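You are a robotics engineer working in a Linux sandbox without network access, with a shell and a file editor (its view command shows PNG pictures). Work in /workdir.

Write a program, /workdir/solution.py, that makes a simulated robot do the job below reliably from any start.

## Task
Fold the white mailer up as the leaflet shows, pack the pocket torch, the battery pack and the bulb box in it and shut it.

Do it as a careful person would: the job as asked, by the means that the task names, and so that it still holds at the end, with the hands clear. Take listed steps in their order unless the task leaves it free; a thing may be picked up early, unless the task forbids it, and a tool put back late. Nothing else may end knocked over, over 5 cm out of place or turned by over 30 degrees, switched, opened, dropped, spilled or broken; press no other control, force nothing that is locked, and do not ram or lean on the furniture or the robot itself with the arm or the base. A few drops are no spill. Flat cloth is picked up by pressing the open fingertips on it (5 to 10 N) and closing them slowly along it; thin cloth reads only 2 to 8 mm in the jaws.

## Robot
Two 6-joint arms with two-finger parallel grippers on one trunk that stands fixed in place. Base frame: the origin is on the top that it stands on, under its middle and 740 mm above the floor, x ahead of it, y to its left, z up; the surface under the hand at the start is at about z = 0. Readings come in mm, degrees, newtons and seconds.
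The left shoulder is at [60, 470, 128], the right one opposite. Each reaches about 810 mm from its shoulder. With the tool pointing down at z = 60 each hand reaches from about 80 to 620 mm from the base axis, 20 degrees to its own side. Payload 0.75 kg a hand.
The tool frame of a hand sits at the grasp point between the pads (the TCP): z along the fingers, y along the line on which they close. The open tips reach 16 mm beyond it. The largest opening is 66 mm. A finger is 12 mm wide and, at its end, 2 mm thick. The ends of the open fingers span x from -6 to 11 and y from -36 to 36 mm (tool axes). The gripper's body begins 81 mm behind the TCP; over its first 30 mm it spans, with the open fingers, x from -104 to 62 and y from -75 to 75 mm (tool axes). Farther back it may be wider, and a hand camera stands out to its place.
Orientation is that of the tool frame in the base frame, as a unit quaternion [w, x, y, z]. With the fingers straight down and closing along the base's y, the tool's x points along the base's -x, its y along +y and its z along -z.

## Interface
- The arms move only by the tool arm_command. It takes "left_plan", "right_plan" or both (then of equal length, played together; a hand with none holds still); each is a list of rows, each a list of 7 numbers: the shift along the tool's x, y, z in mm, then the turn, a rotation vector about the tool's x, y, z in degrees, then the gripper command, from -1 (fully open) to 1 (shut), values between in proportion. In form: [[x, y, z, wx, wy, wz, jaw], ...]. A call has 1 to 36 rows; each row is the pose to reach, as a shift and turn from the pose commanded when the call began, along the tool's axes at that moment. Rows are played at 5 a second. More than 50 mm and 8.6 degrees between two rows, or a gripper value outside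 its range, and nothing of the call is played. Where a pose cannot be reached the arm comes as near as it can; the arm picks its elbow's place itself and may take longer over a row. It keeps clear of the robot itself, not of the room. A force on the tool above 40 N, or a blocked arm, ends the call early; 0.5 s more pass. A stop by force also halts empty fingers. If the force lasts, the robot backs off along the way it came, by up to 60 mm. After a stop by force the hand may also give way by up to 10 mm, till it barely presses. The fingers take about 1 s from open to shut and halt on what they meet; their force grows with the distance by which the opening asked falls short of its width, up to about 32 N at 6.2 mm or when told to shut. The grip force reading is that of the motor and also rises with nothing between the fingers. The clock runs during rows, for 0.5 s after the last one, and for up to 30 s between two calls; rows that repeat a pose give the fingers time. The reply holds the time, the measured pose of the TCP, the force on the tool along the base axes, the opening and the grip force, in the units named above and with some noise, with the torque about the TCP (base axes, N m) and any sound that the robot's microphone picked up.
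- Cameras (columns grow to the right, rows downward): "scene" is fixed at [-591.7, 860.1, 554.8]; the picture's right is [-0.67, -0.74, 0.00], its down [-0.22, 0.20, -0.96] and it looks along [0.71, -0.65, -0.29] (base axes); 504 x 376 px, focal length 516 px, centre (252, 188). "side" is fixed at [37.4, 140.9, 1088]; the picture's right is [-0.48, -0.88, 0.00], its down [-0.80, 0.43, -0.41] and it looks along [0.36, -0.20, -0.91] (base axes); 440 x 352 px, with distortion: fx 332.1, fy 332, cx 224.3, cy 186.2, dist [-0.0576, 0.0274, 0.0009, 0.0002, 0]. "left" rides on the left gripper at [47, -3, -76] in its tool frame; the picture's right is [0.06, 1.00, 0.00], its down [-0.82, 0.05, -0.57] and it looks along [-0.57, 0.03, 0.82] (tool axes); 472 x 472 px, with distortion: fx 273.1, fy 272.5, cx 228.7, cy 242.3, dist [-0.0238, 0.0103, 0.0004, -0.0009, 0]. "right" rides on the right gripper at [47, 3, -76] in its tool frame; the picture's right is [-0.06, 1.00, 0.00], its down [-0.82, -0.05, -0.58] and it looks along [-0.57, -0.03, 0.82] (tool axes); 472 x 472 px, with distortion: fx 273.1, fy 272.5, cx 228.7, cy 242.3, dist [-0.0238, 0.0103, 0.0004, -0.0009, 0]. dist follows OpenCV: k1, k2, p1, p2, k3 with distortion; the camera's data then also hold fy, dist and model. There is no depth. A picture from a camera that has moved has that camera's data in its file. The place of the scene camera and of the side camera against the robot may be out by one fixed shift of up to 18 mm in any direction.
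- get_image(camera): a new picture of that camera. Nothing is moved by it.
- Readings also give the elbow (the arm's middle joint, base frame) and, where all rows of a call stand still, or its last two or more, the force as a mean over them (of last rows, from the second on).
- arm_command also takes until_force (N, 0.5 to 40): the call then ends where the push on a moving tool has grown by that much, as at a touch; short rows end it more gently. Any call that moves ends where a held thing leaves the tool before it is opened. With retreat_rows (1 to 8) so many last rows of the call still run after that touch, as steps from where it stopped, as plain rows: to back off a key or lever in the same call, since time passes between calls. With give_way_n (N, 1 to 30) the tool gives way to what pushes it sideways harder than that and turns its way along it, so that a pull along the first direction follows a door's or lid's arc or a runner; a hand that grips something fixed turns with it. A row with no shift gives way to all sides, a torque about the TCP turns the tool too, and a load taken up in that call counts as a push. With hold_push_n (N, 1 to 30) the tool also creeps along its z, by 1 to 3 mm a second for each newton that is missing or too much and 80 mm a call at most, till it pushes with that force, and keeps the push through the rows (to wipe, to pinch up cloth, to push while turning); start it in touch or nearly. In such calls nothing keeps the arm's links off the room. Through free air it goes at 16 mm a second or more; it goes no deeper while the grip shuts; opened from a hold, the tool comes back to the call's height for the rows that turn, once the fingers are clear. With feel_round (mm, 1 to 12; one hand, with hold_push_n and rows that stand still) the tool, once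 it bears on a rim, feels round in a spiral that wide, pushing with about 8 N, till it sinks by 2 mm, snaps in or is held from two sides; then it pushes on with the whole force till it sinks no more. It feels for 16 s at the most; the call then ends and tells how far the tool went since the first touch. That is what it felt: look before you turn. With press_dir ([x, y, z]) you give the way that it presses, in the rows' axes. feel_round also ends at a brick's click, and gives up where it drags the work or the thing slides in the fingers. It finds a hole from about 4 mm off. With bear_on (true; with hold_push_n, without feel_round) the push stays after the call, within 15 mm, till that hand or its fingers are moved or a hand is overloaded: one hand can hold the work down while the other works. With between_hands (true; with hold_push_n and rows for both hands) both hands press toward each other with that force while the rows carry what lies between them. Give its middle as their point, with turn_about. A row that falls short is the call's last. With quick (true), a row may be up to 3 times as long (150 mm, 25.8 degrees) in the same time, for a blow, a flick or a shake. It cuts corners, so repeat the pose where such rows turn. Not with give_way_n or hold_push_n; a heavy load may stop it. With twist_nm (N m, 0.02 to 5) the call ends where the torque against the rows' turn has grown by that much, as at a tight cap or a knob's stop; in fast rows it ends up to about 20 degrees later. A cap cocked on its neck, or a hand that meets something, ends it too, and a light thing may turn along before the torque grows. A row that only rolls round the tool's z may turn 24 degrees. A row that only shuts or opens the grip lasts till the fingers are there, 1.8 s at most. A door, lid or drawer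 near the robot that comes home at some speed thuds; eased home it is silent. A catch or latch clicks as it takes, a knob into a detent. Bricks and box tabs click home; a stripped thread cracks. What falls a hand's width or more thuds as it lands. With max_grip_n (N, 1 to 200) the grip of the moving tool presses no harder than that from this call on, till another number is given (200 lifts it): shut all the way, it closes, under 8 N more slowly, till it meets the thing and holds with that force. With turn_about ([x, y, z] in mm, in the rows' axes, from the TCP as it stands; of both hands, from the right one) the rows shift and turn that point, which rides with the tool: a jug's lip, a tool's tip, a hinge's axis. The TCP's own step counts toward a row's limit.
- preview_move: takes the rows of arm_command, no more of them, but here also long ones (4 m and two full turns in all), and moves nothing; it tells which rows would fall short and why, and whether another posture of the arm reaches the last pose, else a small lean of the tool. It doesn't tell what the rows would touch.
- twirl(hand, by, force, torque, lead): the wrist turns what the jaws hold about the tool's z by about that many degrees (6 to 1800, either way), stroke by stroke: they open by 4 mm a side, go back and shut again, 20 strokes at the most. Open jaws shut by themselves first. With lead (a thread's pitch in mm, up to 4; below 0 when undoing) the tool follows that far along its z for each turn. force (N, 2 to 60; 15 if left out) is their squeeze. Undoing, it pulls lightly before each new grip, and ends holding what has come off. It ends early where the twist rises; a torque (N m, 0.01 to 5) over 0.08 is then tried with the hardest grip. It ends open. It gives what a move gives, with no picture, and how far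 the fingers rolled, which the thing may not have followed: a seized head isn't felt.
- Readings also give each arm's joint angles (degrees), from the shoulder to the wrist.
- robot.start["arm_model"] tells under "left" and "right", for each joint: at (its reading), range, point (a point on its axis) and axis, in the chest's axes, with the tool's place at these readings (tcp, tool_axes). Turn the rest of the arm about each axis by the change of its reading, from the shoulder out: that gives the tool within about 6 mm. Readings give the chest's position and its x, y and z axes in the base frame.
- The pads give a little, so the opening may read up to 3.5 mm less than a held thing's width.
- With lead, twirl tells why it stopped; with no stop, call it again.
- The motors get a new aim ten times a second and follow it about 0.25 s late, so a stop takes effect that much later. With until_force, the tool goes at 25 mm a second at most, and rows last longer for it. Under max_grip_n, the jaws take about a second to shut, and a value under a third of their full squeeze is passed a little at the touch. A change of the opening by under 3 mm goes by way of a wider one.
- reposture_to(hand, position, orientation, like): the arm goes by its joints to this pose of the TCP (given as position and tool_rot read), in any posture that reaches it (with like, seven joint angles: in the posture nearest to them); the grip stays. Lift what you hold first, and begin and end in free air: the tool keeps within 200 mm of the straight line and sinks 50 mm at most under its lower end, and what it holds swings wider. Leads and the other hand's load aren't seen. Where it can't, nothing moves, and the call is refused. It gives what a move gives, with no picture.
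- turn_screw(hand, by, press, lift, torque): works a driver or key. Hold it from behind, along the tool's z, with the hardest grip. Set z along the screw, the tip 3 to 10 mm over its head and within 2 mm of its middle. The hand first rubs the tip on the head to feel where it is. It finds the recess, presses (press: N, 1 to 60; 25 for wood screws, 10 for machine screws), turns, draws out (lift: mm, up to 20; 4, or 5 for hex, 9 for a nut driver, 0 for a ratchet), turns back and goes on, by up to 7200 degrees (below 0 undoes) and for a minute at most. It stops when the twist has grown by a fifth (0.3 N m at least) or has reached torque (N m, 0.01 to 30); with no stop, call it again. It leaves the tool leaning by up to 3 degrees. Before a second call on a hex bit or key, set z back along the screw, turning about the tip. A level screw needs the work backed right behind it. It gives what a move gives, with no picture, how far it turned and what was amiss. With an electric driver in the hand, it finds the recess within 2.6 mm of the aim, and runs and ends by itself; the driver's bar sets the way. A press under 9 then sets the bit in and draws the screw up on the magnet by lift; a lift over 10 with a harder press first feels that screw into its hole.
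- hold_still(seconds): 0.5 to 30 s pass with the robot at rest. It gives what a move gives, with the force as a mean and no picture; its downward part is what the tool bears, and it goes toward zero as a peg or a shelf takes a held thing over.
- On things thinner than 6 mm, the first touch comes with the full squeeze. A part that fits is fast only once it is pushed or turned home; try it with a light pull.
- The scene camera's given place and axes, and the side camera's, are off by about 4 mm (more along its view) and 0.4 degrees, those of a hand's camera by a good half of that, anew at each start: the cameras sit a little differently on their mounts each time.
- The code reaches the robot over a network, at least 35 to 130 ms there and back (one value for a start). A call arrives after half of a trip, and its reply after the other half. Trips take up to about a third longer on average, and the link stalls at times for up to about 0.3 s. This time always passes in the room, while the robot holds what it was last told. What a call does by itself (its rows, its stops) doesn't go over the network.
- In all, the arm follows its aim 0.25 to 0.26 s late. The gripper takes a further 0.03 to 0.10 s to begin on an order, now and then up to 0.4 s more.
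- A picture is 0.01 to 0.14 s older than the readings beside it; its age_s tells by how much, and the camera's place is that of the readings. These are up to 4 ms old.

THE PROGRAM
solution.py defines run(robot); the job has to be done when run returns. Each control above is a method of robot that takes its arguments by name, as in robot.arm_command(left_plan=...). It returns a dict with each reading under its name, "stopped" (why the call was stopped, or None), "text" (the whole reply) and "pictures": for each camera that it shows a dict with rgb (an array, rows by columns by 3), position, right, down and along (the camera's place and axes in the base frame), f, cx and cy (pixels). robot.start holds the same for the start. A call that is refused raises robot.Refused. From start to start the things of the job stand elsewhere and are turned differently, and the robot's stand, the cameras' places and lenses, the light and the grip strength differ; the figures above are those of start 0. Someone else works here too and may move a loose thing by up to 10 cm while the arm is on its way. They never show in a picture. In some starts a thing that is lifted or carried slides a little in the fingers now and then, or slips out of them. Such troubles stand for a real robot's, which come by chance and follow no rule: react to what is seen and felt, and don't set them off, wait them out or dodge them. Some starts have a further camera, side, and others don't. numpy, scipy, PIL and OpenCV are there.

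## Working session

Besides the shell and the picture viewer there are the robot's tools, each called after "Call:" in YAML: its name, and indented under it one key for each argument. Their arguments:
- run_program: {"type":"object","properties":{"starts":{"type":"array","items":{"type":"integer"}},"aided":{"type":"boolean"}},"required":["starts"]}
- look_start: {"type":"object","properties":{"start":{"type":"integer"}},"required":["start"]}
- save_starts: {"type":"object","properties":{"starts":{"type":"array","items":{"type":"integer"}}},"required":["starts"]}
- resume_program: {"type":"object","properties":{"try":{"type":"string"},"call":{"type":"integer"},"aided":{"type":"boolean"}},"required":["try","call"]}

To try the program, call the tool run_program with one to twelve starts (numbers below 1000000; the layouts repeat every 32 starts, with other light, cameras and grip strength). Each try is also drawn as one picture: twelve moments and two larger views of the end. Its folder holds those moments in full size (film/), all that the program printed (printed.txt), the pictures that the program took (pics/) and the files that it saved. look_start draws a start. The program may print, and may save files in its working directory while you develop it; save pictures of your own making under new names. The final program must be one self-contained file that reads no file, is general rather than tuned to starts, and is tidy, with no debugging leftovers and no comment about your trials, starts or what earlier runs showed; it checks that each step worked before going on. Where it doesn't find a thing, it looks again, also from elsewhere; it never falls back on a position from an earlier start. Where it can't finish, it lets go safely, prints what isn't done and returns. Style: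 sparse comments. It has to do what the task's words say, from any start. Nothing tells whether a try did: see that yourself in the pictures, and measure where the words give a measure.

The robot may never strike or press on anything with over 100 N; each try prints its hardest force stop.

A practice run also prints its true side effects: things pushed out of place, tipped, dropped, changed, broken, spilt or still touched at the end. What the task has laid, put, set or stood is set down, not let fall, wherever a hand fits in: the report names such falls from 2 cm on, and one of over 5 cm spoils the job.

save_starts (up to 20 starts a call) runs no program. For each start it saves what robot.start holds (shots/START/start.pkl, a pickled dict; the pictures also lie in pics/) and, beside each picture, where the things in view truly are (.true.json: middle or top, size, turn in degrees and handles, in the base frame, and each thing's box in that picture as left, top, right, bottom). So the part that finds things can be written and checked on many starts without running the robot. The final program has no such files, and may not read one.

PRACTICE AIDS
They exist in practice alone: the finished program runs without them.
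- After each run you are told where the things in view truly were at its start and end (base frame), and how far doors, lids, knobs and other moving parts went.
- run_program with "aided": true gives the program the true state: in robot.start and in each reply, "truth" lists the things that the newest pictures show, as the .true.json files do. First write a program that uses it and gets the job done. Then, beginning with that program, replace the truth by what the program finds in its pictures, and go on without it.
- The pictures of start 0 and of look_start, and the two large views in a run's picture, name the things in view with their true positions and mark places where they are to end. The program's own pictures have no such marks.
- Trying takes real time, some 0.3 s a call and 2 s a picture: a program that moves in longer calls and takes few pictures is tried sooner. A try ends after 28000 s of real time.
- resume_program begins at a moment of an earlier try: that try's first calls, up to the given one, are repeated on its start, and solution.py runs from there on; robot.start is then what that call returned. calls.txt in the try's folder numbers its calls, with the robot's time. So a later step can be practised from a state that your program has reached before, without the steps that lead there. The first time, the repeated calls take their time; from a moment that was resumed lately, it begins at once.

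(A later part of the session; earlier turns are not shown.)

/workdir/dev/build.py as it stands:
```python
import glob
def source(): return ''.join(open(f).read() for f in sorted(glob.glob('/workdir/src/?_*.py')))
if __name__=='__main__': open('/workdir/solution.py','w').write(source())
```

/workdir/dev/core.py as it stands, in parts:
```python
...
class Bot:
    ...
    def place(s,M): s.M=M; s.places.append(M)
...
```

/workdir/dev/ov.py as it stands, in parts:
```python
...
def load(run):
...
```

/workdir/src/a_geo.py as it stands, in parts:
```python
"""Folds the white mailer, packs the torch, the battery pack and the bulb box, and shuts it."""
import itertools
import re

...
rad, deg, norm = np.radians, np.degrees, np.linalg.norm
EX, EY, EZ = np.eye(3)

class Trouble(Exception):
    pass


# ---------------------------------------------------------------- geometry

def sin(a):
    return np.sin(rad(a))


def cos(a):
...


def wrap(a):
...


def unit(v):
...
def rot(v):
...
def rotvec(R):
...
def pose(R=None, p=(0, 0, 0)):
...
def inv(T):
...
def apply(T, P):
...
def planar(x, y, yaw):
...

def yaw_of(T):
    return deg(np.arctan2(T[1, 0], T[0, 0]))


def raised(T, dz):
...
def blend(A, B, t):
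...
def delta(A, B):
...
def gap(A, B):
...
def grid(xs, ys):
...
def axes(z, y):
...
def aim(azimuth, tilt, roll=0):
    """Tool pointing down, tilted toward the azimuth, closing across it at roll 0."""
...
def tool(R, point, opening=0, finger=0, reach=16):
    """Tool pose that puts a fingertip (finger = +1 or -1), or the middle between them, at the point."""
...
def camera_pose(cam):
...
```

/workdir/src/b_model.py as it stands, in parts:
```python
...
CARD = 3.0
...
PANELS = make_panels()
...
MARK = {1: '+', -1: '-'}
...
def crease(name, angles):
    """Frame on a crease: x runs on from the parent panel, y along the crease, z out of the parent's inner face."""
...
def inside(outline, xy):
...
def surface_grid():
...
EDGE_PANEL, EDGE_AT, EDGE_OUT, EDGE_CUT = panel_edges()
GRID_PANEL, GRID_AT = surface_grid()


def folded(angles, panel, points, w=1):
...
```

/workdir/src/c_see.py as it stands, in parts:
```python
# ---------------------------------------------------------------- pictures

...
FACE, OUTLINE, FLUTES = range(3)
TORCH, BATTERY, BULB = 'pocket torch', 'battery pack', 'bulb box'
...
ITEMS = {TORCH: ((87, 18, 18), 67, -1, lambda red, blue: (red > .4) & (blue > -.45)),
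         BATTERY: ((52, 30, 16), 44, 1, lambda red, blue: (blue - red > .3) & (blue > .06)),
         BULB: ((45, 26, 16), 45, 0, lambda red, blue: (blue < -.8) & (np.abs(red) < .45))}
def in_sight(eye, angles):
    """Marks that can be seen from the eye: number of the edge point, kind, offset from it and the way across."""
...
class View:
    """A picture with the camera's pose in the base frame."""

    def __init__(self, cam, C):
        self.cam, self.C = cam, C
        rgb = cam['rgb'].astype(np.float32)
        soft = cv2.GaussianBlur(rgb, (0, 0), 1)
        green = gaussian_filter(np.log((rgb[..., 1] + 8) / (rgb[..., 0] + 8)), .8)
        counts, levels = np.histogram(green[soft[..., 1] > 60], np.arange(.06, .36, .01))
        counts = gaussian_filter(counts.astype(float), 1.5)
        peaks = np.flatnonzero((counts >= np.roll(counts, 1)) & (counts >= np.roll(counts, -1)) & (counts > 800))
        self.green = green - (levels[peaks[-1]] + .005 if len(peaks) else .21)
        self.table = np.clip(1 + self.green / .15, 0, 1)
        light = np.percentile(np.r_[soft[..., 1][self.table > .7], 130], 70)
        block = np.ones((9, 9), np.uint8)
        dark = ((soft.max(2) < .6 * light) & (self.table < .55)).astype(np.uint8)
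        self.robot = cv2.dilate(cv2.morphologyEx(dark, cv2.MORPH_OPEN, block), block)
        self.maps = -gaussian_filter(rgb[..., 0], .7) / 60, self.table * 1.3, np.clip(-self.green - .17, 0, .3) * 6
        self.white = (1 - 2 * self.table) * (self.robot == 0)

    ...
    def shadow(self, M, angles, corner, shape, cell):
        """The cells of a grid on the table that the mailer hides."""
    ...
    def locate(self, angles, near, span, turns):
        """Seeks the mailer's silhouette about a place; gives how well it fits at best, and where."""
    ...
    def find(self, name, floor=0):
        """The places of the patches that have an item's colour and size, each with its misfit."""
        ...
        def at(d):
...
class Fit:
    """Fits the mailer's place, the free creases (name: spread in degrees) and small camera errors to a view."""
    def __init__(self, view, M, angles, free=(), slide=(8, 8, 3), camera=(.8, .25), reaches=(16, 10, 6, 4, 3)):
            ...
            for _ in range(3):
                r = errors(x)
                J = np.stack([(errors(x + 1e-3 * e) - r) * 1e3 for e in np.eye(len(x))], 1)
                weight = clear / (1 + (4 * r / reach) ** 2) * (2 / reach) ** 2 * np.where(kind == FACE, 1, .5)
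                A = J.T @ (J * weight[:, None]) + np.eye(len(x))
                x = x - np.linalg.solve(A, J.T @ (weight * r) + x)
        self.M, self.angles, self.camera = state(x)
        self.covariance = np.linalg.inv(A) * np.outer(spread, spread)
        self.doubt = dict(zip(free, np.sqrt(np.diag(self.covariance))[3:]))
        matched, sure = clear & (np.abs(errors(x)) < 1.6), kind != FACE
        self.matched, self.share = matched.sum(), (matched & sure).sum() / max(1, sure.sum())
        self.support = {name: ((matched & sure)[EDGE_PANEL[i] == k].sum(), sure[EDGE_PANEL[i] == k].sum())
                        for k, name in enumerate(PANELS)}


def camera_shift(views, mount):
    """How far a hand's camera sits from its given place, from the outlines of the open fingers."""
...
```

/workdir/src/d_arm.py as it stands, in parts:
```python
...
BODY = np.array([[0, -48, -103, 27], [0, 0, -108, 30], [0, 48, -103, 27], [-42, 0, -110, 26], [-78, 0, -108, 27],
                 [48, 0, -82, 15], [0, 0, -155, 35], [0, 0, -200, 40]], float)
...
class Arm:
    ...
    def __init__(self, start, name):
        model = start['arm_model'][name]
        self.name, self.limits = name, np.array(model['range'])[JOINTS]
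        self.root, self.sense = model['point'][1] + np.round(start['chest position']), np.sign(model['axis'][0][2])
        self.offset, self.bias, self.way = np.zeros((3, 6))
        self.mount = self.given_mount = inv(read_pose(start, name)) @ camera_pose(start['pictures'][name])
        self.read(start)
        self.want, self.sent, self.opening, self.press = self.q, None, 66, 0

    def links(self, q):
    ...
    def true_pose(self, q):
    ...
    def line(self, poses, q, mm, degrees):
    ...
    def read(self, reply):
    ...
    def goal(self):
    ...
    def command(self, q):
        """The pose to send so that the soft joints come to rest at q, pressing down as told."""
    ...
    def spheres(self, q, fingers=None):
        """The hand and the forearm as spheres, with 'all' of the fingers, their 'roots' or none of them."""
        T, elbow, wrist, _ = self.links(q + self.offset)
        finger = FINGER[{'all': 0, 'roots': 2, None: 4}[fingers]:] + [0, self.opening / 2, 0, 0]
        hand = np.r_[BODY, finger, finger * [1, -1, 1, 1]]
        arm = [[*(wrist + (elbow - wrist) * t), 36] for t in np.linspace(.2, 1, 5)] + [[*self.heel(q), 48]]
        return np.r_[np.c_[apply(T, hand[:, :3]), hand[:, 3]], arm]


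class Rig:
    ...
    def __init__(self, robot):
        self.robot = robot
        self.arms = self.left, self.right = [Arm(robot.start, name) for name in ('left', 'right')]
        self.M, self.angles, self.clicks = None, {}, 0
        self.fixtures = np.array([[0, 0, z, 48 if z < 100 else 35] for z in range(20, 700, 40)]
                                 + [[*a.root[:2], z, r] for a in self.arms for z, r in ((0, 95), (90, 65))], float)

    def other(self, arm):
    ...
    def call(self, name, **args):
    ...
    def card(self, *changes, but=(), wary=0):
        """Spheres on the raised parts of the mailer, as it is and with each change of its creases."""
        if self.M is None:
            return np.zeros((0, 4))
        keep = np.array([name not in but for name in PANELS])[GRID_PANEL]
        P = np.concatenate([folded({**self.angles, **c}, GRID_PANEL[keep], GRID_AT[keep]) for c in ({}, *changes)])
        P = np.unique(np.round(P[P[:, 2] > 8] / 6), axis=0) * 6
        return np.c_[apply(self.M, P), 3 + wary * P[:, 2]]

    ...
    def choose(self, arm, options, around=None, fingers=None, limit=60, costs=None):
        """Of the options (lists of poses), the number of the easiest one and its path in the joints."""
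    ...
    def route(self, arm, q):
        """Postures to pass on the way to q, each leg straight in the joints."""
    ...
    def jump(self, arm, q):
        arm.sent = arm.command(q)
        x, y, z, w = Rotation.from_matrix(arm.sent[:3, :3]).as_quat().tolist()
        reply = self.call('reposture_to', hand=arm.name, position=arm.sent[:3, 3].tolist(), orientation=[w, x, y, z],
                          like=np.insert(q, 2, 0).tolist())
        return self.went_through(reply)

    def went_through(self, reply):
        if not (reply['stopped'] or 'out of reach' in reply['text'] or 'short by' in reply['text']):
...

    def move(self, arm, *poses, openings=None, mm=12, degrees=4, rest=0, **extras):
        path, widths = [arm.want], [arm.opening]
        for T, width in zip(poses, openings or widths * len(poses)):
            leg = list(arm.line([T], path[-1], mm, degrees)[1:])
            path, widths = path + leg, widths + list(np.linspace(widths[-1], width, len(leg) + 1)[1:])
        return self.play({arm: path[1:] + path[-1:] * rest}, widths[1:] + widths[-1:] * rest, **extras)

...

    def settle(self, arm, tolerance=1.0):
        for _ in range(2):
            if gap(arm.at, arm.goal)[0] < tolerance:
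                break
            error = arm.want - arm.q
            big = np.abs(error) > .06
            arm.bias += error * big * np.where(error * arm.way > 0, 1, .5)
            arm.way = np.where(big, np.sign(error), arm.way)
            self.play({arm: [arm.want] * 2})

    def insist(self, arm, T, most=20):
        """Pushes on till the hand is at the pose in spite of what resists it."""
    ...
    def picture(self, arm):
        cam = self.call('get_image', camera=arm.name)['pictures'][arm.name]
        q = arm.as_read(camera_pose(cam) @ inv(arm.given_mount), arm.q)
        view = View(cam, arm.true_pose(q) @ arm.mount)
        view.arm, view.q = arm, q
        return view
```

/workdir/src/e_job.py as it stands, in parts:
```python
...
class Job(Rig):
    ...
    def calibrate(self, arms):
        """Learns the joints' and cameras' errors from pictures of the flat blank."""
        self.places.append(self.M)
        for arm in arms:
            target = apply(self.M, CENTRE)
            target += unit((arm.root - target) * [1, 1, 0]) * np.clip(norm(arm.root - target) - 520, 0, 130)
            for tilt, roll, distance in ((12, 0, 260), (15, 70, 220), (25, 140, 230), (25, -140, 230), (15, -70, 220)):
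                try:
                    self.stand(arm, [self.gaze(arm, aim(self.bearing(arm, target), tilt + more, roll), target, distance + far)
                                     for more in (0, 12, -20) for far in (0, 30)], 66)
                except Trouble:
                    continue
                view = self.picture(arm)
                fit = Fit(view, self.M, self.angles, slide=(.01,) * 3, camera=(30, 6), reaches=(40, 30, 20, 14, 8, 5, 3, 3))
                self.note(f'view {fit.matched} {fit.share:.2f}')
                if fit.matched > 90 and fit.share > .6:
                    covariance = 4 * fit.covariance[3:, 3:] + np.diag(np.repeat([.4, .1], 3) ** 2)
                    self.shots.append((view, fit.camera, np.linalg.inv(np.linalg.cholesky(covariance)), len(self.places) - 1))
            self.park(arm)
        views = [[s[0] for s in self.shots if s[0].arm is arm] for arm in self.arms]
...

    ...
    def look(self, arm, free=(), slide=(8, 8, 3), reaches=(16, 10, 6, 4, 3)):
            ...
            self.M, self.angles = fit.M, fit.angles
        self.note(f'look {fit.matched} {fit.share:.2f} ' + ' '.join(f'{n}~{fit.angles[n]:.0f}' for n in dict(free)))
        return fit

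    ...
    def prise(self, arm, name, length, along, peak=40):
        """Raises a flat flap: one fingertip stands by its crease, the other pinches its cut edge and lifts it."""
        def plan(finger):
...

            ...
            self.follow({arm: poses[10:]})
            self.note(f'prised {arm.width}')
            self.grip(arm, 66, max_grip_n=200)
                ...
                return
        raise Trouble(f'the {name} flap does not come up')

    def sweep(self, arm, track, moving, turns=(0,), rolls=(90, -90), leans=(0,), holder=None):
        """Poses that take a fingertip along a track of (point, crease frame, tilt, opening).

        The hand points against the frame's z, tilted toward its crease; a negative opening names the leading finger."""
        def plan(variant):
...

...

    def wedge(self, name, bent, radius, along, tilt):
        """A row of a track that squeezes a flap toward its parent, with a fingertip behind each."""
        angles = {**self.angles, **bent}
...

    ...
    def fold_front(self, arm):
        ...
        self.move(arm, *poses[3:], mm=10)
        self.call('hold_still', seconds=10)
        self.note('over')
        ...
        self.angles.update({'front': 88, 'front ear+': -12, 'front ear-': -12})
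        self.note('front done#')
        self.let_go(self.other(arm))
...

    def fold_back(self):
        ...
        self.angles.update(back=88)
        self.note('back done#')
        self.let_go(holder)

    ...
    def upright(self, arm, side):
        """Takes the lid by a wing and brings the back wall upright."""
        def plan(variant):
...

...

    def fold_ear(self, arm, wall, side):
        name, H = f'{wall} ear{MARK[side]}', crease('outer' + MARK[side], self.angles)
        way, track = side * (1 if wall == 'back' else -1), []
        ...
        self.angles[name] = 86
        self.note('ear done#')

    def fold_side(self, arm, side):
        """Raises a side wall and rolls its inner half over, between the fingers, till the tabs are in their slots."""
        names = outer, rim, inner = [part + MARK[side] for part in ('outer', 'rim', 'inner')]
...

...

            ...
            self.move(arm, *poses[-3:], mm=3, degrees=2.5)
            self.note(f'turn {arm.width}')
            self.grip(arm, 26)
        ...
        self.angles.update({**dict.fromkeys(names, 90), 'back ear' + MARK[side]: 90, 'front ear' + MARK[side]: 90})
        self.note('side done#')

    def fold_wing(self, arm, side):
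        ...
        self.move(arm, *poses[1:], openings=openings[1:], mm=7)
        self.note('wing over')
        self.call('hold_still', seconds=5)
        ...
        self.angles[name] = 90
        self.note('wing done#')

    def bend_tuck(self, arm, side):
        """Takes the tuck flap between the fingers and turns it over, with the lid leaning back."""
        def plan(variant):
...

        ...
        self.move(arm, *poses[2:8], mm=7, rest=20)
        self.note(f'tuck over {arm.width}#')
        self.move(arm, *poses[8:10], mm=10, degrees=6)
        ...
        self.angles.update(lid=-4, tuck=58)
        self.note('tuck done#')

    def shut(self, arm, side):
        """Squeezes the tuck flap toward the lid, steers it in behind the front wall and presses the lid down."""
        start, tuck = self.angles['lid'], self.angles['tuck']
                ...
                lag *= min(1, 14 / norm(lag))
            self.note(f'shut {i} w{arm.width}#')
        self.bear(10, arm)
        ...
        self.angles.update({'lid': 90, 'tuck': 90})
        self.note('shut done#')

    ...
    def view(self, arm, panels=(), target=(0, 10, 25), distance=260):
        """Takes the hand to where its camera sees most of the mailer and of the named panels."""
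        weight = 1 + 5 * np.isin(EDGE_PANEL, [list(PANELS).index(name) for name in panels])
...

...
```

```bash
cd /workdir; cut -c1-130 runs/034*/dbg.txt | grep -v '^ *[0-9]* view' | head -90; ls runs/034*/ | head -20
```

```text
127 work (15, 1) cost 1: M(1,2,-2)
134 look 59 0.83 : M(2,3,0)
136 seized 1.9: be-=-13 M(2,3,0) r(-1,-52,41) e(-1,0,0) F(1,0,3)
138 carried: back=85 M(5,-1,0) t1 r(0,-52,45) e(0,0,3) F(-7,5,0)
144 look 147 0.64 back~84 lid~1 front~90 tuck~20: M(0,-1,0)
MARK turned 144 clock [239.9]
144 work (-30, 1) cost 3: M(0,-1,0)
149 look 76 0.76 : M(1,0,0)
151 seized 2.2: M(2,-1,0) r(-44,-53,43) e(1,-1,2) F(-3,3,1)
154 look 183 0.73 : M(2,-2,0)
154 work (0, -90, 0) cost 21: M(2,-2,0)
160 look 52 0.45 : M(2,-2,1)
163 ear over: be+=140 M(1,-2,2) l(59,26,22) e(2,-2,1) F(6,3,1)
165 ear done: back=83 be+=80 M(1,-2,2) l(139,13,52) e(1,0,-1) F(-4,-3,-4)
165 work (0, -90, 0) cost 12: M(1,-2,2)
170 look 135 0.82 : M(3,2,0)
173 ear over: fe+=147 M(3,2,-1) l(56,-24,18) e(-1,3,-1) F(6,3,2)
175 ear done: fe+=85 M(4,2,-1) l(138,-15,48) e(-1,0,-1) F(-5,-5,-4)
178 look 187 0.66 back ear+~80 front ear+~86 back~82: M(2,2,-1)
181 work (45, 1) cost 2: M(2,2,-1)
187 look 68 0.69 : M(3,0,0)
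189 seized 2.9: back=80 front=91 M(7,1,-3) l(40,-52,49) e(-4,0,7) F(3,2,5)
192 look 84 0.42 : M(7,1,-3)
192 work (0, 90, 0) cost 23: M(7,1,-3)
197 look 48 0.64 : M(3,-2,0)
200 ear over: back=77 be-=151 fe+=77 M(1,-5,2) r(-56,27,22) e(1,-2,0) F(-3,2,2)
202 ear done: be-=87 M(1,-5,2) r(-137,15,55) e(1,1,0) F(2,-4,-3)
202 work (0, 90, 0) cost 12: M(1,-5,2)
207 look 51 0.57 : M(0,-1,0)
210 ear over: fe+=74 fe-=154 M(1,0,-1) r(-55,-26,19) e(1,0,0) F(-4,4,2)
212 ear done: fe-=89 M(0,0,-1) r(-138,-17,51) e(1,-1,1) F(2,-3,-4)
215 look 120 0.57 back ear-~87 front ear-~90 back~76: M(1,-1,0)
MARK ears 215 clock [359.1]
215 work 1 cost 29: M(1,-1,0)
219 look 31 0.76 : M(1,-1,0)
223 prised 62.4: i-=35 r-=2 M(1,-1,0) r(-184,-16,22) e(-1,-1,3) F(-8,5,16)
226 look 48 0.71 inner-~13 [28 38]: i-=14 r-=0 M(1,-4,0)
226 work (0, 90, 0) cost 3: M(1,-4,0)
231 look 55 0.49 : M(1,-4,0)
  234 !! stopped in row 3 (right hand): the held thing left the tool; the commanded pose is now the measured one
236 rolled: be-=89 fe+=71 i-=100 o-=89 r-=56 M(3,-7,0) r(-76,-17,18) e(1,-2,1) F(-4,1,3)
239 turn 8.8: i-=121 r-=58 M(3,-7,0) r(-85,-17,15) e(0,-2,1) F(-5,3,1)
243 turn 8.9: back=79 M(3,-9,0) r(-86,-16,16) e(0,-1,1) F(-6,4,2)
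247 turn 9.0: i-=120 r-=60 M(3,-10,1) r(-85,-16,16) e(0,-1,2) F(-6,4,2)
251 turn 8.8: M(3,-11,1) t1 r(-85,-16,16) e(0,-1,1) F(-6,3,1)
254 side done: be-=87 i-=72 o-=52 r-=33 M(0,-8,1) t1 r(-85,-16,105) e(0,-1,0) F(1,0,-4)
258 look 48 0.24 : M(0,-8,1) t1
261 work (-30, 1) cost 2: front=89 M(0,-7,1)
264 look 12 0.22 : M(0,-7,1)
266 seized 2.2: i-=75 o-=47 M(2,-1,0) r(-27,-53,42) e(3,-1,1) F(-2,2,1)
269 look 96 0.39 : M(2,-1,0)
269 work -1 cost 28: M(2,-1,0)
274 look 32 0.73 : M(2,-1,0)
278 prised 61.5: fe+=83 i+=33 r+=2 M(2,-2,1) l(185,-15,22) e(2,0,3) F(12,5,14)
281 look 45 0.60 inner+~10 [32 38]: fe+=85 i+=13 r+=-0 M(2,-4,1)
281 work -1 cost 25: M(2,-4,1)
284 look 33 0.72 : M(2,-4,1)
288 prised 59.4: i+=42 M(2,-3,1) l(186,-16,22) e(2,-1,4) F(11,4,14)
291 look 55 0.67 inner+~15 [33 43]: i+=19 M(2,-3,1)
291 work (0, -90, 0) cost 4: M(2,-3,1)
295 look 81 0.60 : M(-1,1,1)
  298 !! stopped in row 4 (left hand): the held thing left the tool; the commanded pose is now the measured one
300 rolled: be+=90 fe+=90 i+=129 o+=90 r+=25 M(-1,0,1) l(74,-16,22) e(-2,-1,5) F(5,2,3)
303 turn 8.7: i+=120 o-=46 r+=60 M(0,0,0) t1 l(85,-16,18) e(0,-1,3) F(10,4,2)
307 turn 8.7: i-=72 o-=43 M(1,-2,0) t1 l(85,-16,17) e(0,-1,2) F(10,6,1)
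311 turn 8.9: M(2,-4,0) t2 l(86,-14,16) e(0,1,1) F(10,4,1)
315 turn 8.5: M(2,-5,0) t2 l(86,-15,15) e(1,0,1) F(12,5,1)
318 side done: be+=80 fe+=86 i+=74 o+=52 r+=33 M(3,-2,0) t3 l(87,-14,100) e(2,1,-5) F(0,1,-3)
322 look 36 0.21 : M(3,-1,0) t3
325 work (-30, 1) cost 0: M(1,0,1)
330 look 5 0.29 : M(1,0,1)
332 seized 2.2: M(2,-1,1) r(-29,-53,42) e(1,-1,0) F(-3,3,1)
334 carried: M(0,1,1) t1 r(-30,-52,43) e(0,1,2) F(-6,4,0)
339 look 44 0.32 lid~5 tuck~20: M(0,1,1)
MARK sides 340 clock [554.0]
340 work (-30, 1) cost 3: M(0,1,1)
345 look 0 0.00 : M(0,1,1)
347 seized 1.9: M(1,-1,1) r(-29,-53,42) e(0,0,0) F(-4,3,1)
349 look 55 0.27 : M(2,-1,0)
349 work (0, 90, np.int64(15)) cost 6: M(2,-1,0)
356 look 8 0.07 : M(3,-1,0)
358 wing 1 w0.1: M(3,-1,0) l(121,83,115) e(0,0,1) F(0,2,-3)
360 wing 3 w32.5: back=89 be+=86 w+=2 M(3,-1,0) l(104,69,115) e(0,0,-1) F(4,4,1)
362 wing 5 w52.4: back=92 be+=88 front=93 lid=4 w+=-0 M(3,-2,-1) t3 l(74,63,118) e(0,2,-1) F(5,1,2)
364 wing 7 w48.6: lid=6 M(-9,-10,4) t2 l(50,59,117) e(5,-3,-1) F(15,4,6)
366 wing 9 w20.9: front=90 lid=1 w+=3 M(2,-2,1) l(36,73,118) e(1,0,2) F(4,2,-1)
370 wing done: back=88 w+=-1 M(3,-2,0) l(125,91,128) e(0,-1,0) F(-4,-3,-2)
375 work (45, 1) cost 4: M(3,-2,0)
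381 look 14 0.33 : be+=83 i+=82 o+=44 w+=1 M(4,-1,1)
383 seized 2.0: be+=114 front=92 fe+=138 i+=93 o+=57 r+=27 M(-23,-6,-2) l(19,-58,68) e(-11,-5,25) F(6,4,18)
calls.txt
dbg.txt
film
film.png
log.pkl
mark_ears.pkl
mark_sides.pkl
mark_turned.pkl
pics
printed.txt
solution.py
```

```bash
cd /workdir; mkdir -p bak; cp -r src bak/src_042; cd dev; python3 - <<'E'
from ed import *
old=open(J).read()
def part(a,b):
    i=old.index(a); return old[i:old.index(b,i+1)]
# ---- see
sub(C,"""        self.support = {name: ((matched & sure)[EDGE_PANEL[i] == k].sum(), sure[EDGE_PANEL[i] == k].sum())
                        for k, name in enumerate(PANELS)}
""","""        P = apply(inv(self.camera), folded(self.angles, GRID_PANEL[:FACES], GRID_AT[:FACES]))
        under = view.under(view.white, apply(view.C, P))
        self.bare = (under < -.4).sum() / max(40, (under != 0).sum())
        self.score = (self.matched - (sure & ~matched).sum() / 3) * (1 - 2 * self.bare)
        self.good = self.matched > 30 and self.share > .45 and self.bare < .12
        self.wrong = self.bare > .2 or (self.share < .28 and sure.sum() > 40)
""")
sub(C,"        self.doubt = dict(zip(free, np.sqrt(np.diag(self.covariance))[3:]))\n","")
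sub(B,"GRID_PANEL, GRID_AT = surface_grid()\n","GRID_PANEL, GRID_AT = surface_grid()\nFACES = len(GRID_AT) - len(EDGE_AT[::2])\n")
sub(A,"import itertools\n","import functools\nimport itertools\n")
sub(A,"def sin(a):",'''def sin(a):''')
sub(A,"""class Trouble(Exception):
    pass
""","""class Trouble(Exception):
    pass


def need(condition, trouble):
    if not condition:
        raise Trouble(trouble)
""")
sub(A,"def yaw_of(T):",'''def back(T, distance):
    return T @ pose(None, -EZ * distance)


def yaw_of(T):''')
# ---- arm
sub(D,"self.want, self.sent, self.opening, self.press = self.q, None, 66, 0","self.want, self.sent, self.opening, self.press = self.q, None, 66, 0\n        self.holds, self.load = None, np.zeros((0, 4))")
sub(D,"        hand = np.r_[BODY, finger, finger * [1, -1, 1, 1]]\n","        hand = np.r_[BODY, finger, finger * [1, -1, 1, 1], self.load[:None if fingers == 'all' else 0]]\n")
span(D,"        return self.went_through(reply)\n\n    def went_through","    def move(self",'''        self.check(reply)

    def check(self, reply):
        if reply['stopped'] or 'out of reach' in reply['text'] or 'short by' in reply['text']:
            for arm in self.arms:
                arm.want, arm.sent, arm.press = arm.q, None, 0
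            raise Trouble(reply['stopped'] or 'a move fell short')

    def go(self, arm, q, opening=None):
        """Takes the hand through free air to a posture."""
        if opening is not None and opening < arm.opening:
            self.grip(arm, opening)
        for step in self.route(arm, q):
            self.jump(arm, step)
        if opening is not None and opening > arm.opening:
            self.grip(arm, opening)

    def play(self, arm, path, openings=None, **extras):
        """Takes the arm through the postures, with an opening for each."""
        if arm.sent is None:
            self.jump(arm, arm.q)
        rows, done = [(arm.sent, arm.opening)], 1
        for q, arm.opening in zip(path, openings or [arm.opening] * len(path)):
            A, B = rows[-1][0], arm.command(q)
            n = int(np.ceil(max(1, *np.divide(gap(A, B), (49, 8.4)))))
            rows += [(blend(A, B, (i + 1) / n), arm.opening) for i in range(n)]
        while done < len(rows):
            batch = rows[done:done + 36]
            steps = [(inv(arm.sent) @ T, opening) for T, opening in batch]
            plan = [np.r_[D[:3, 3], rotvec(D[:3, :3]), 1 - w / 33].tolist() for D, w in steps]
            arm.sent = batch[-1][0]
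            reply = self.call('arm_command', **{arm.name + '_plan': plan}, **extras)
            slipped = re.search(r'row (\\d+).*left the tool', reply['stopped'] or '')
            if slipped and not arm.holds:
                done += max(1, int(slipped[1]) - 1)
                self.jump(arm, arm.q)
            else:
                self.check(reply)
                done += 36
        arm.want = path[-1]

''')
span(D,"        return self.play({arm: path[1:]","    def settle(self",'''        self.play(arm, path[1:] + path[-1:] * rest, widths[1:] + widths[-1:] * rest, **extras)

    def follow(self, arm, poses, **extras):
        """Takes the hand through the poses, one pose a row."""
        self.play(arm, arm.line(poses, arm.want, 999, 999)[1:], **extras)

    def grip(self, arm, opening, **extras):
        self.play(arm, [arm.want], [opening], **extras)

    def bear(self, arm, force):
        arm.press = force
        self.play(arm, [arm.want])

''')
sub(D,"self.play({arm: [arm.want] * 2})","self.play(arm, [arm.want] * 2)")
sub(D,"        self.M, self.angles, self.clicks = None, {}, 0\n","        self.M, self.angles, self.clicks = np.eye(4), {}, 0\n")
sub(D,"""        if self.M is None:
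            return np.zeros((0, 4))
""","")
sub(D,"""        view = View(cam, arm.true_pose(q) @ arm.mount)
        view.arm, view.q = arm, q
        return view
""","""        return View(cam, arm.true_pose(q) @ arm.mount, q)
""")
sub(C,"""    def __init__(self, cam, C):
        self.cam, self.C = cam, C""","""    def __init__(self, cam, C, posture=None):
        self.cam, self.C, self.posture = cam, C, posture""")
E
cat > ../src/e_look.py <<'E'


# ---------------------------------------------------------------- finding things

CENTRE = np.array([0, 54, 0])
TABLE_X, TABLE_Y, CELL = np.arange(0, 701, 5), np.arange(-560, 341, 5), 5
WIDE = (40, 30, 20, 14, 8, 5, 3)
LOOKOUTS = [(380, -370), (420, -130), (330, 140), (230, -420), (520, -380), (200, 150), (480, 130), (250, -150)]


def item_spheres(name, place):
    length, width, _ = ITEMS[name][0]
    return np.c_[apply(place, np.outer(np.linspace(-.5, .5, 4), EX) * (length - width * .6)), np.full(4, width * .62)]


class Eyes(Rig):
    """Keeps track of the mailer, the items and the free part of the table."""

    def __init__(self, robot):
        super().__init__(robot)
        self.items, self.free = {}, np.zeros((len(TABLE_X), len(TABLE_Y)))

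    def note(self, what):
        pass

    def nearer(self, point):
        return self.left if point[1] > -30 else self.right

    def bearing(self, arm, point):
        return deg(np.arctan2(*(point - arm.root)[1::-1]))

    def stand(self, arm, poses, costs=None):
        mate = self.other(arm)
        around = np.r_[self.card(wary=.1), mate.spheres(mate.q, 'all')]
        _, path = self.choose(arm, [[T, T] for T in poses], around, 'all', 40, costs)
        self.go(arm, path[0], None if arm.holds else 66)

    def park(self, arm):
        side = np.sign(arm.root[1])
        if side * arm.goal[1, 3] < 350 or arm.goal[2, 3] < 150:
            self.stand(arm, [tool(aim(-20 * side, 0, roll), [340, 380 * side, 170]) for roll in (0, 90, -90)])

    def gazes(self, arm, point, distance, turn, tilt):
        """Hand poses with the camera on a line to the point."""
        C = back(pose(aim(self.bearing(arm, point) + turn, tilt), point), distance)
        return [C @ pose(rot(EZ * spin)) @ inv(arm.mount) for spin in range(0, 360, 45)]

    def overlook(self, x, y):
        point = np.array([x, y, 0])
        arm = self.nearer(point)
        if not self.other(arm).holds:
            self.park(self.other(arm))
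        self.stand(arm, [T for tilt in (10, 22) for T in self.gazes(arm, point, 400, 0, tilt)], np.repeat([0, 3], 8))
        return self.picture(arm)

    def find_mailer(self):
        scene = self.call('get_image', camera='scene')['pictures']['scene']
        turns = range(0, 360, 5)
        score, self.M = View(scene, camera_pose(scene)).locate(self.angles, planar(300, -100, 0), 350, turns)
        for x, y in [np.clip(apply(self.M, CENTRE)[:2], (200, -330), (420, 200))] + LOOKOUTS[:3]:
            score, M = self.overlook(x, y).locate(self.angles, planar(x, y, 0), 250, turns)
            self.note(f'view found {score:.2f}')
            if score > .45:
                self.M = M
                return
        raise Trouble('the mailer is not in sight')

    def calibration_shots(self, arm):
        target, shots = apply(self.M, CENTRE), []
        target += unit((arm.root - target) * [1, 1, 0]) * np.clip(norm(arm.root - target) - 520, 0, 130)
        self.park(self.other(arm))
        for tilt, roll, reach in ((12, 0, 260), (15, 70, 220), (25, 140, 230), (25, -140, 230), (15, -70, 220)):
            turns = [aim(self.bearing(arm, target), tilt + more, roll) for more in (0, 12, -20)]
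            try:
                self.stand(arm, [pose(R, target - R @ apply(arm.mount, EZ * (reach + far))) for R in turns for far in (0, 30)])
            except Trouble:
                continue
            view = self.picture(arm)
            fit = max((Fit(view, M, {}, slide=(.01,) * 3, camera=(30, 6), reaches=WIDE + (3,))
                       for M in (self.M, view.locate({}, self.M, 130, range(-24, 25, 6))[1])), key=lambda f: f.score)
            self.note(f'view {fit.matched} {fit.share:.2f}')
            if fit.matched > 90 and fit.share > .7:
                covariance = 4 * fit.covariance[3:, 3:] + np.diag(np.repeat([.4, .1], 3) ** 2)
                shots.append((arm, view, fit.camera, np.linalg.inv(np.linalg.cholesky(covariance))))
        need(len(shots) > 2, f'the {arm.name} camera does not make out the blank')
        return shots

    def calibrate(self):
        """Learns the joints' and cameras' errors from pictures of the flat blank."""
        shots = self.calibration_shots(self.right) + self.calibration_shots(self.left)
        shifts = [camera_shift([s[1] for s in shots if s[0] is arm], arm.given_mount) for arm in self.arms]
        spread = np.r_[np.tile([1, .6, .6, 2, 1.2, 3, .5, .5, .5, .25, .25, .25], 2), 30, 30, 8]

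        def adopt(x):
            v = x * spread
            for arm, shift, own in zip(self.arms, shifts, v[:24].reshape(2, 12)):
                arm.offset, arm.mount = own[:6], pose(None, shift + own[6:9]) @ arm.given_mount @ pose(rot(own[9:]))
            return self.M @ planar(*v[24:])

        def errors(x):
            M = adopt(x)
            return np.concatenate([W @ delta(C, inv(M) @ arm.true_pose(view.posture) @ arm.mount)
                                   for arm, view, C, W in shots] + [x])

        best = least_squares(errors, np.zeros(len(spread)), loss='soft_l1', f_scale=2, max_nfev=20)
        agreed = best.cost < 7 * len(shots)
        self.M = adopt(best.x * agreed)
        self.note(f'cal {best.cost:.0f} {len(shots)} {self.left.offset} {self.right.offset}')
        need(agreed, 'the pictures of the blank do not agree')

    def chart(self, views):
        """Notes how far each spot of the table is from anything on it, and where the leaflet stands."""
        cells, corner = grid(TABLE_X, TABLE_Y), (TABLE_X[0], TABLE_Y[0])
        blank = cv2.dilate(views[0].shadow(self.M, {}, corner, self.free.shape, CELL), np.ones((7, 7))) > 0
        bare = np.any([v.under((np.abs(v.green) < .09) * (v.robot == 0), cells) for v in views], 0)
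        white = np.any([v.under(v.white, cells) > .3 for v in views], 0) & ~bare & ~blank
        self.free = CELL * cv2.distanceTransform(np.pad(bare | blank, 1).astype(np.uint8), cv2.DIST_L2, 5)[1:-1, 1:-1]
        white &= (cells[..., 0] > 380) & (np.abs(cells[..., 1] + 150) < 390)
        white = cv2.morphologyEx(cv2.morphologyEx(white.astype(np.uint8), cv2.MORPH_CLOSE, np.ones((3, 3))),
                                 cv2.MORPH_OPEN, np.ones((11, 11)))
        foot = [(TABLE_X[column.argmax()], y) for column, y in zip(white.T[::5], TABLE_Y[::5]) if column.any()]
        self.fixtures = np.r_[self.fixtures, np.reshape([(x + 20 + .4 * z, y, z, 20) for x, y in foot
                                                         for z in range(0, 270, 33)], (-1, 4))]
        self.note(f'view leaflet {np.array(foot[::3]).tolist()}')

    def spot(self, name, views, limit=.3):
        """Notes where the views show an item, or forgets its place."""
        near = self.items.pop(name, self.M)
        found = [(misfit + gap(near, P)[0] / 1000, P) for view in views for misfit, P in view.find(name)
                 if misfit < limit and P[1, 3] < TABLE_Y[-1]]
        if found:
            self.items[name] = min(found, key=lambda f: f[0])[1]
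        return bool(found)

    def seek(self, name):
        need(name in self.items or any(self.spot(name, [self.overlook(*xy)])
                                       for xy in sorted(LOOKOUTS, key=lambda xy: (xy[1] > 0) != (name == TORCH))),
             f'the {name} is not in sight')

    def take_stock(self):
        self.find_mailer()
        self.calibrate()
        views = [self.overlook(*xy) for xy in LOOKOUTS[2::-1]]
        self.chart(views)
        for name in ITEMS:
            self.spot(name, views)
            self.note(f'item {name}')

    def adopt(self, fit, names=()):
        if fit.good:
            self.M, self.angles = fit.M, fit.angles
        self.note(f'look {fit.matched} {fit.share:.2f} {fit.bare:.2f} ' + ' '.join(f'{n}~{fit.angles[n]:.0f}' for n in names))
        return fit.good

    def look(self, arm):
        fit = Fit(self.picture(arm), self.M, self.angles)
        self.adopt(fit)
        need(not fit.wrong, 'the mailer is not where it was')

    def weigh(self, view, places, guesses, slide, reaches):
        """The best fit from any of the places, trying each guess at each named crease in turn."""
        free = dict.fromkeys(guesses, 8)
        fit = max((Fit(view, M, self.angles, free, slide, reaches=reaches) for M in places), key=lambda f: f.score)
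        for name, values in guesses.items():
            others = [Fit(view, fit.M, {**fit.angles, name: a}, free, reaches=(24, 14, 8, 5, 3)) for a in values]
            fit = max([fit] + others, key=lambda f: f.score)
        return fit

    def viewpoint(self, arm, panels, distance, tilts):
        """Takes the hand to where its camera sees most of the mailer and of the named panels."""
        weight = 1 + 5 * np.isin(EDGE_PANEL, [list(PANELS).index(name) for name in panels])
        point, poses, seen = apply(self.M, (0, 0, 25) if self.angles.get('back') else CENTRE), [], []
        for turn, tilt in itertools.product(range(-90, 91, 30), tilts):
            poses += self.gazes(arm, point, distance, turn, tilt)
            C = inv(self.M) @ poses[-1] @ arm.mount
            i, kind, *_ = in_sight(C[:3, 3], self.angles)
            P = apply(inv(C), folded(self.angles, EDGE_PANEL[i], EDGE_AT[i]))
            seen += [weight[i][(kind != FACE) & (norm(P[:, :2], axis=1) < .6 * P[:, 2])].sum()] * 8
        self.stand(arm, poses, 25 * (1 - np.array(seen) / max(seen)))

    def survey(self, arm, guesses=None, tilts=(12, 27, 42)):
        """Finds the mailer anew, and the angles of the creases that there are guesses for."""
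        guesses = guesses or {}
        for distance in (260, 340, 410):
            self.viewpoint(arm, guesses, distance, tilts)
            view = self.picture(arm)
            places = self.M, view.locate(self.angles, self.M, 130, range(-36, 37, 6))[1]
            if self.adopt(self.weigh(view, places, guesses, (20, 20, 8), WIDE), guesses):
                return view
        raise Trouble('the mailer is not made out')
E
cat > ../src/f_hands.py <<'E'


# ---------------------------------------------------------------- holding and moving things

def on_flap(name, angles, radius, along, behind=3):
    """A point behind a flap's outer face, in the mailer's frame and clear of the table."""
    a = angles.get(name, 0)
    p = apply(crease(name, angles), [radius * cos(a) + behind * sin(a), along, radius * sin(a) - behind * cos(a)])
    return np.r_[p[:2], max(p[2], 4.5)]


class Hands(Eyes):
    def __init__(self, robot):
        super().__init__(robot)
        self.hands = {1: self.left, -1: self.right}

    def arrive(self, arm, q, opening):
        self.go(arm, q, opening)
        self.settle(arm)
        self.look(arm)

    def hold(self, arm, work, spots, changes):
        """Presses the mailer down with both fingertips, out of the way of the other hand's work.

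        A spot is (x, y, the way the hand points over the mailer)."""
        mate = self.other(arm)
        around = np.concatenate([self.card(*changes)] + [mate.spheres(q, 'all') for q in [mate.q, *work]])
        options = [tool(aim(azimuth, tilt, roll), [x, y, CARD + 5 * sin(tilt) - 1])
                   for (x, y, azimuth), tilt, roll in itertools.product(spots, (10, 20, 30, 40), (0, 180))]
        k, path = self.choose(arm, [[self.M @ raised(T, 25), self.M @ T] for T in options], around, 'roots')
        self.note(f'work hold {spots[k // 8]} {k % 8 // 2 * 10 + 10} {k % 2 * 180} cost {self.cost:.0f}')
        self.arrive(arm, path[0], 66)
        self.move(arm, self.M @ options[k], mm=6)
        self.bear(arm, 18)

    def lift_off(self, arm):
        arm.press = 0
        self.move(arm, raised(arm.goal, 45))

    def work(self, arm, plan, variants, opening, moving=(), holder=None, fingers=None, costs=None):
        """Brings the hand to the start of the best variant of a plan, looks, and plans anew from there.

        A holder (spots, changes of the creases) has the other hand press the mailer down first."""
        mate = self.other(arm)
        around = np.r_[self.card(but=moving), mate.spheres(mate.q, 'all')[:0 if holder else None]]
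        k, path = self.choose(arm, [plan(v) for v in variants], around, fingers, costs=costs)
        self.note(f'work {np.array(variants[k])} cost {self.cost:.0f}')
        if holder:
            self.hold(mate, path, *holder)
        self.arrive(arm, path[0], opening)
        return plan(variants[k])

    def across(self, name, bent, radius, along, lean, finger, inward=0):
        """Tool pose with a flap between the fingers, leaning along its crease."""
        angles = {**self.angles, **bent}
        P = self.M @ crease(name, angles) @ pose(rot(-EY * angles.get(name, 0)))
        return P @ tool(axes([-cos(lean), -sin(lean), 0], finger * EZ), [radius, along, inward])

    def seize(self, side, wall, goal=None):
        """Holds the mailer by the front or side wall at one end, slides it to any goal, and frees the other hand."""
        def plan(variant):
            T = self.across(name, {name: 90}, 43, along, *variant, inward)
            way = [T] + [blend(self.M, goal, t) @ inv(self.M) @ T for t in np.linspace(.1, 1, 10) if goal is not None]
            return [back(T, 55), *way, back(way[-1], 60)]

        arm = self.hands[side]
        name, along, leans, inward = (('front', 25 * side, (30 * side, 18 * side), 0) if wall == 'front' else
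                                      ('outer' + MARK[side], -18 * side, (-30 * side, -15 * side, -42 * side), 3.3))
        self.release(self.other(arm))
        if arm.holds == name and goal is None:
            return
        self.release(arm)
        self.park(self.other(arm))
        self.survey(arm)
        variants, card = list(itertools.product(leans, (1, -1))), self.card(wary=.04)
        room = [min(distance(np.c_[apply(T, BODY[:, :3]), BODY[:, 3]], card) for T in plan(v)[:2]) for v in variants]
        poses = self.work(arm, plan, variants, 30, PANELS, costs=2 * np.maximum(0, 20 - np.array(room)))
        self.move(arm, *poses[:2], mm=10)
        self.grip(arm, 0, max_grip_n=22)
        arm.holds = name
        self.note(f'seized {arm.width}')
        need(abs(arm.width - 2.3 - 2 * inward) < 1.8 + inward / 2, f'the {arm.name} hand has missed the wall')
        if goal is not None:
            self.move(arm, *poses[2:-1], rest=2)
            self.M = goal
            self.note('carried#')

    def release(self, arm):
        if arm.holds in PANELS:
            arm.holds, arm.press = None, 0
            self.grip(arm, 26, max_grip_n=200)
            self.move(arm, back(arm.goal, 58), mm=20)

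    def way_to(self, goal):
        """Places that take the flat blank to the goal, or near it, round what stands on the table."""
        low = self.fixtures[self.fixtures[:, 2] <= 20]
        things = np.concatenate([low] + [item_spheres(*item) for item in self.items.items()])
        weight = np.where(np.arange(len(things)) < len(low), .6, .05)
        start, end = (np.r_[apply(M, CENTRE)[:2], yaw_of(M)] for M in (self.M, goal))

        @functools.lru_cache(None)
        def crowding(*knot):
            apart = cdist(apply(planar(*knot), GRID_AT[::2] - CENTRE)[:, :2], things[:, :2]).min(0)
            return weight * np.maximum(0, 28 + things[:, 3] - apart)

        def errors(x, last):
            knots = np.r_[[start], x.reshape(-1, 3)]
            return np.concatenate([np.diff(knots, axis=0).ravel() / 8, (knots[-1] - last) * [.4, .4, 3]]
                                  + [crowding(*knot) for knot in knots[1:]])

        ways, short = [], wrap(end[2] - start[2])
        for turn in [short] + [short - 360 * np.sign(short)] * int(abs(short) > 110):
            t, last = np.linspace(0, 1, 7 + int(abs(turn) / 12))[1:, None], np.r_[end[:2], start[2] + turn]
            knots = start + t * (last - start)
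            knots[:, :2] += np.clip(4 * np.minimum(t, 1 - t), 0, min(1, abs(turn) / 60)) * ((255, -170) - knots[:, :2])
            ways.append(least_squares(errors, knots.ravel(), args=(last,), diff_step=1e-3, max_nfev=25))
        return [planar(*knot) @ pose(None, -CENTRE) for knot in min(ways, key=lambda w: w.cost).x.reshape(-1, 3)]

    def slide(self, arm, places):
        """Takes the flat blank through the places under both fingertips."""
        def plan(variant):
            T = tool(aim(variant[1], 0), [*variant[0], CARD - 1])
            return [raised(self.M @ T, 25), *[M @ T for M in [self.M, *places]]]

        variants = list(itertools.product([(0, 54), (0, 0), (0, 110), (55, 20), (-55, 20)], range(0, 360, 45)))
        poses = self.work(arm, lambda k: plan(variants[k]), range(len(variants)), 66,
                          costs=[norm(np.subtract(spot, CENTRE[:2])) / 15 for spot, _ in variants])
        self.move(arm, *poses[:2], mm=6)
        self.bear(arm, 10)
        self.move(arm, *poses[2:], rest=2)
        self.M = places[-1]
        self.note('slid')
        self.lift_off(arm)

    def pick(self, name, lengthwise=False):
        """Picks an item up from the table, unless it is in a hand already, and gives that hand."""
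        def plan(turn):
            T = self.items[name] @ tool(aim(turn + 90 * lengthwise, 0), [0, 0, 3.5 - height / 2])
            return [raised(T, 55), T]

        length, width, height = ITEMS[name][0]
        span = length if lengthwise else width
        for _ in range(7):
            for arm in self.arms:
                if arm.holds == name:
                    return arm
            self.seek(name)
            before = self.items[name]
            arm = self.nearer(before[:3, 3])
            mate = self.other(arm)
            self.park(mate)
            _, path = self.choose(arm, [plan(0), plan(180)], np.r_[self.card(), mate.spheres(mate.q, 'all')], 'roots')
            self.go(arm, path[0], 66)
            self.settle(arm)
            if not self.spot(name, [self.picture(arm)]):
                continue
            self.note(f'item {name}')
            poses = min(plan(0), plan(180), key=lambda p: gap(p[0], arm.goal)[1])
            if max(np.divide(gap(poses[0], arm.goal), (14, 14))) > 1:
                continue
            opening = min(66, span + 24)
            self.move(arm, poses[0], raised(poses[1], 20), openings=[66, opening])
            self.settle(arm)
            self.move(arm, poses[1], mm=5, rest=1)
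            self.grip(arm, 0, max_grip_n=22)
            self.note(f'gripped {arm.width}')
            if -5 < arm.width - span < 4:
                arm.holds, arm.load = name, item_spheres(name, inv(poses[1]) @ self.items.pop(name))
            else:
                self.grip(arm, opening, max_grip_n=200)
            self.move(arm, raised(poses[1], 45))
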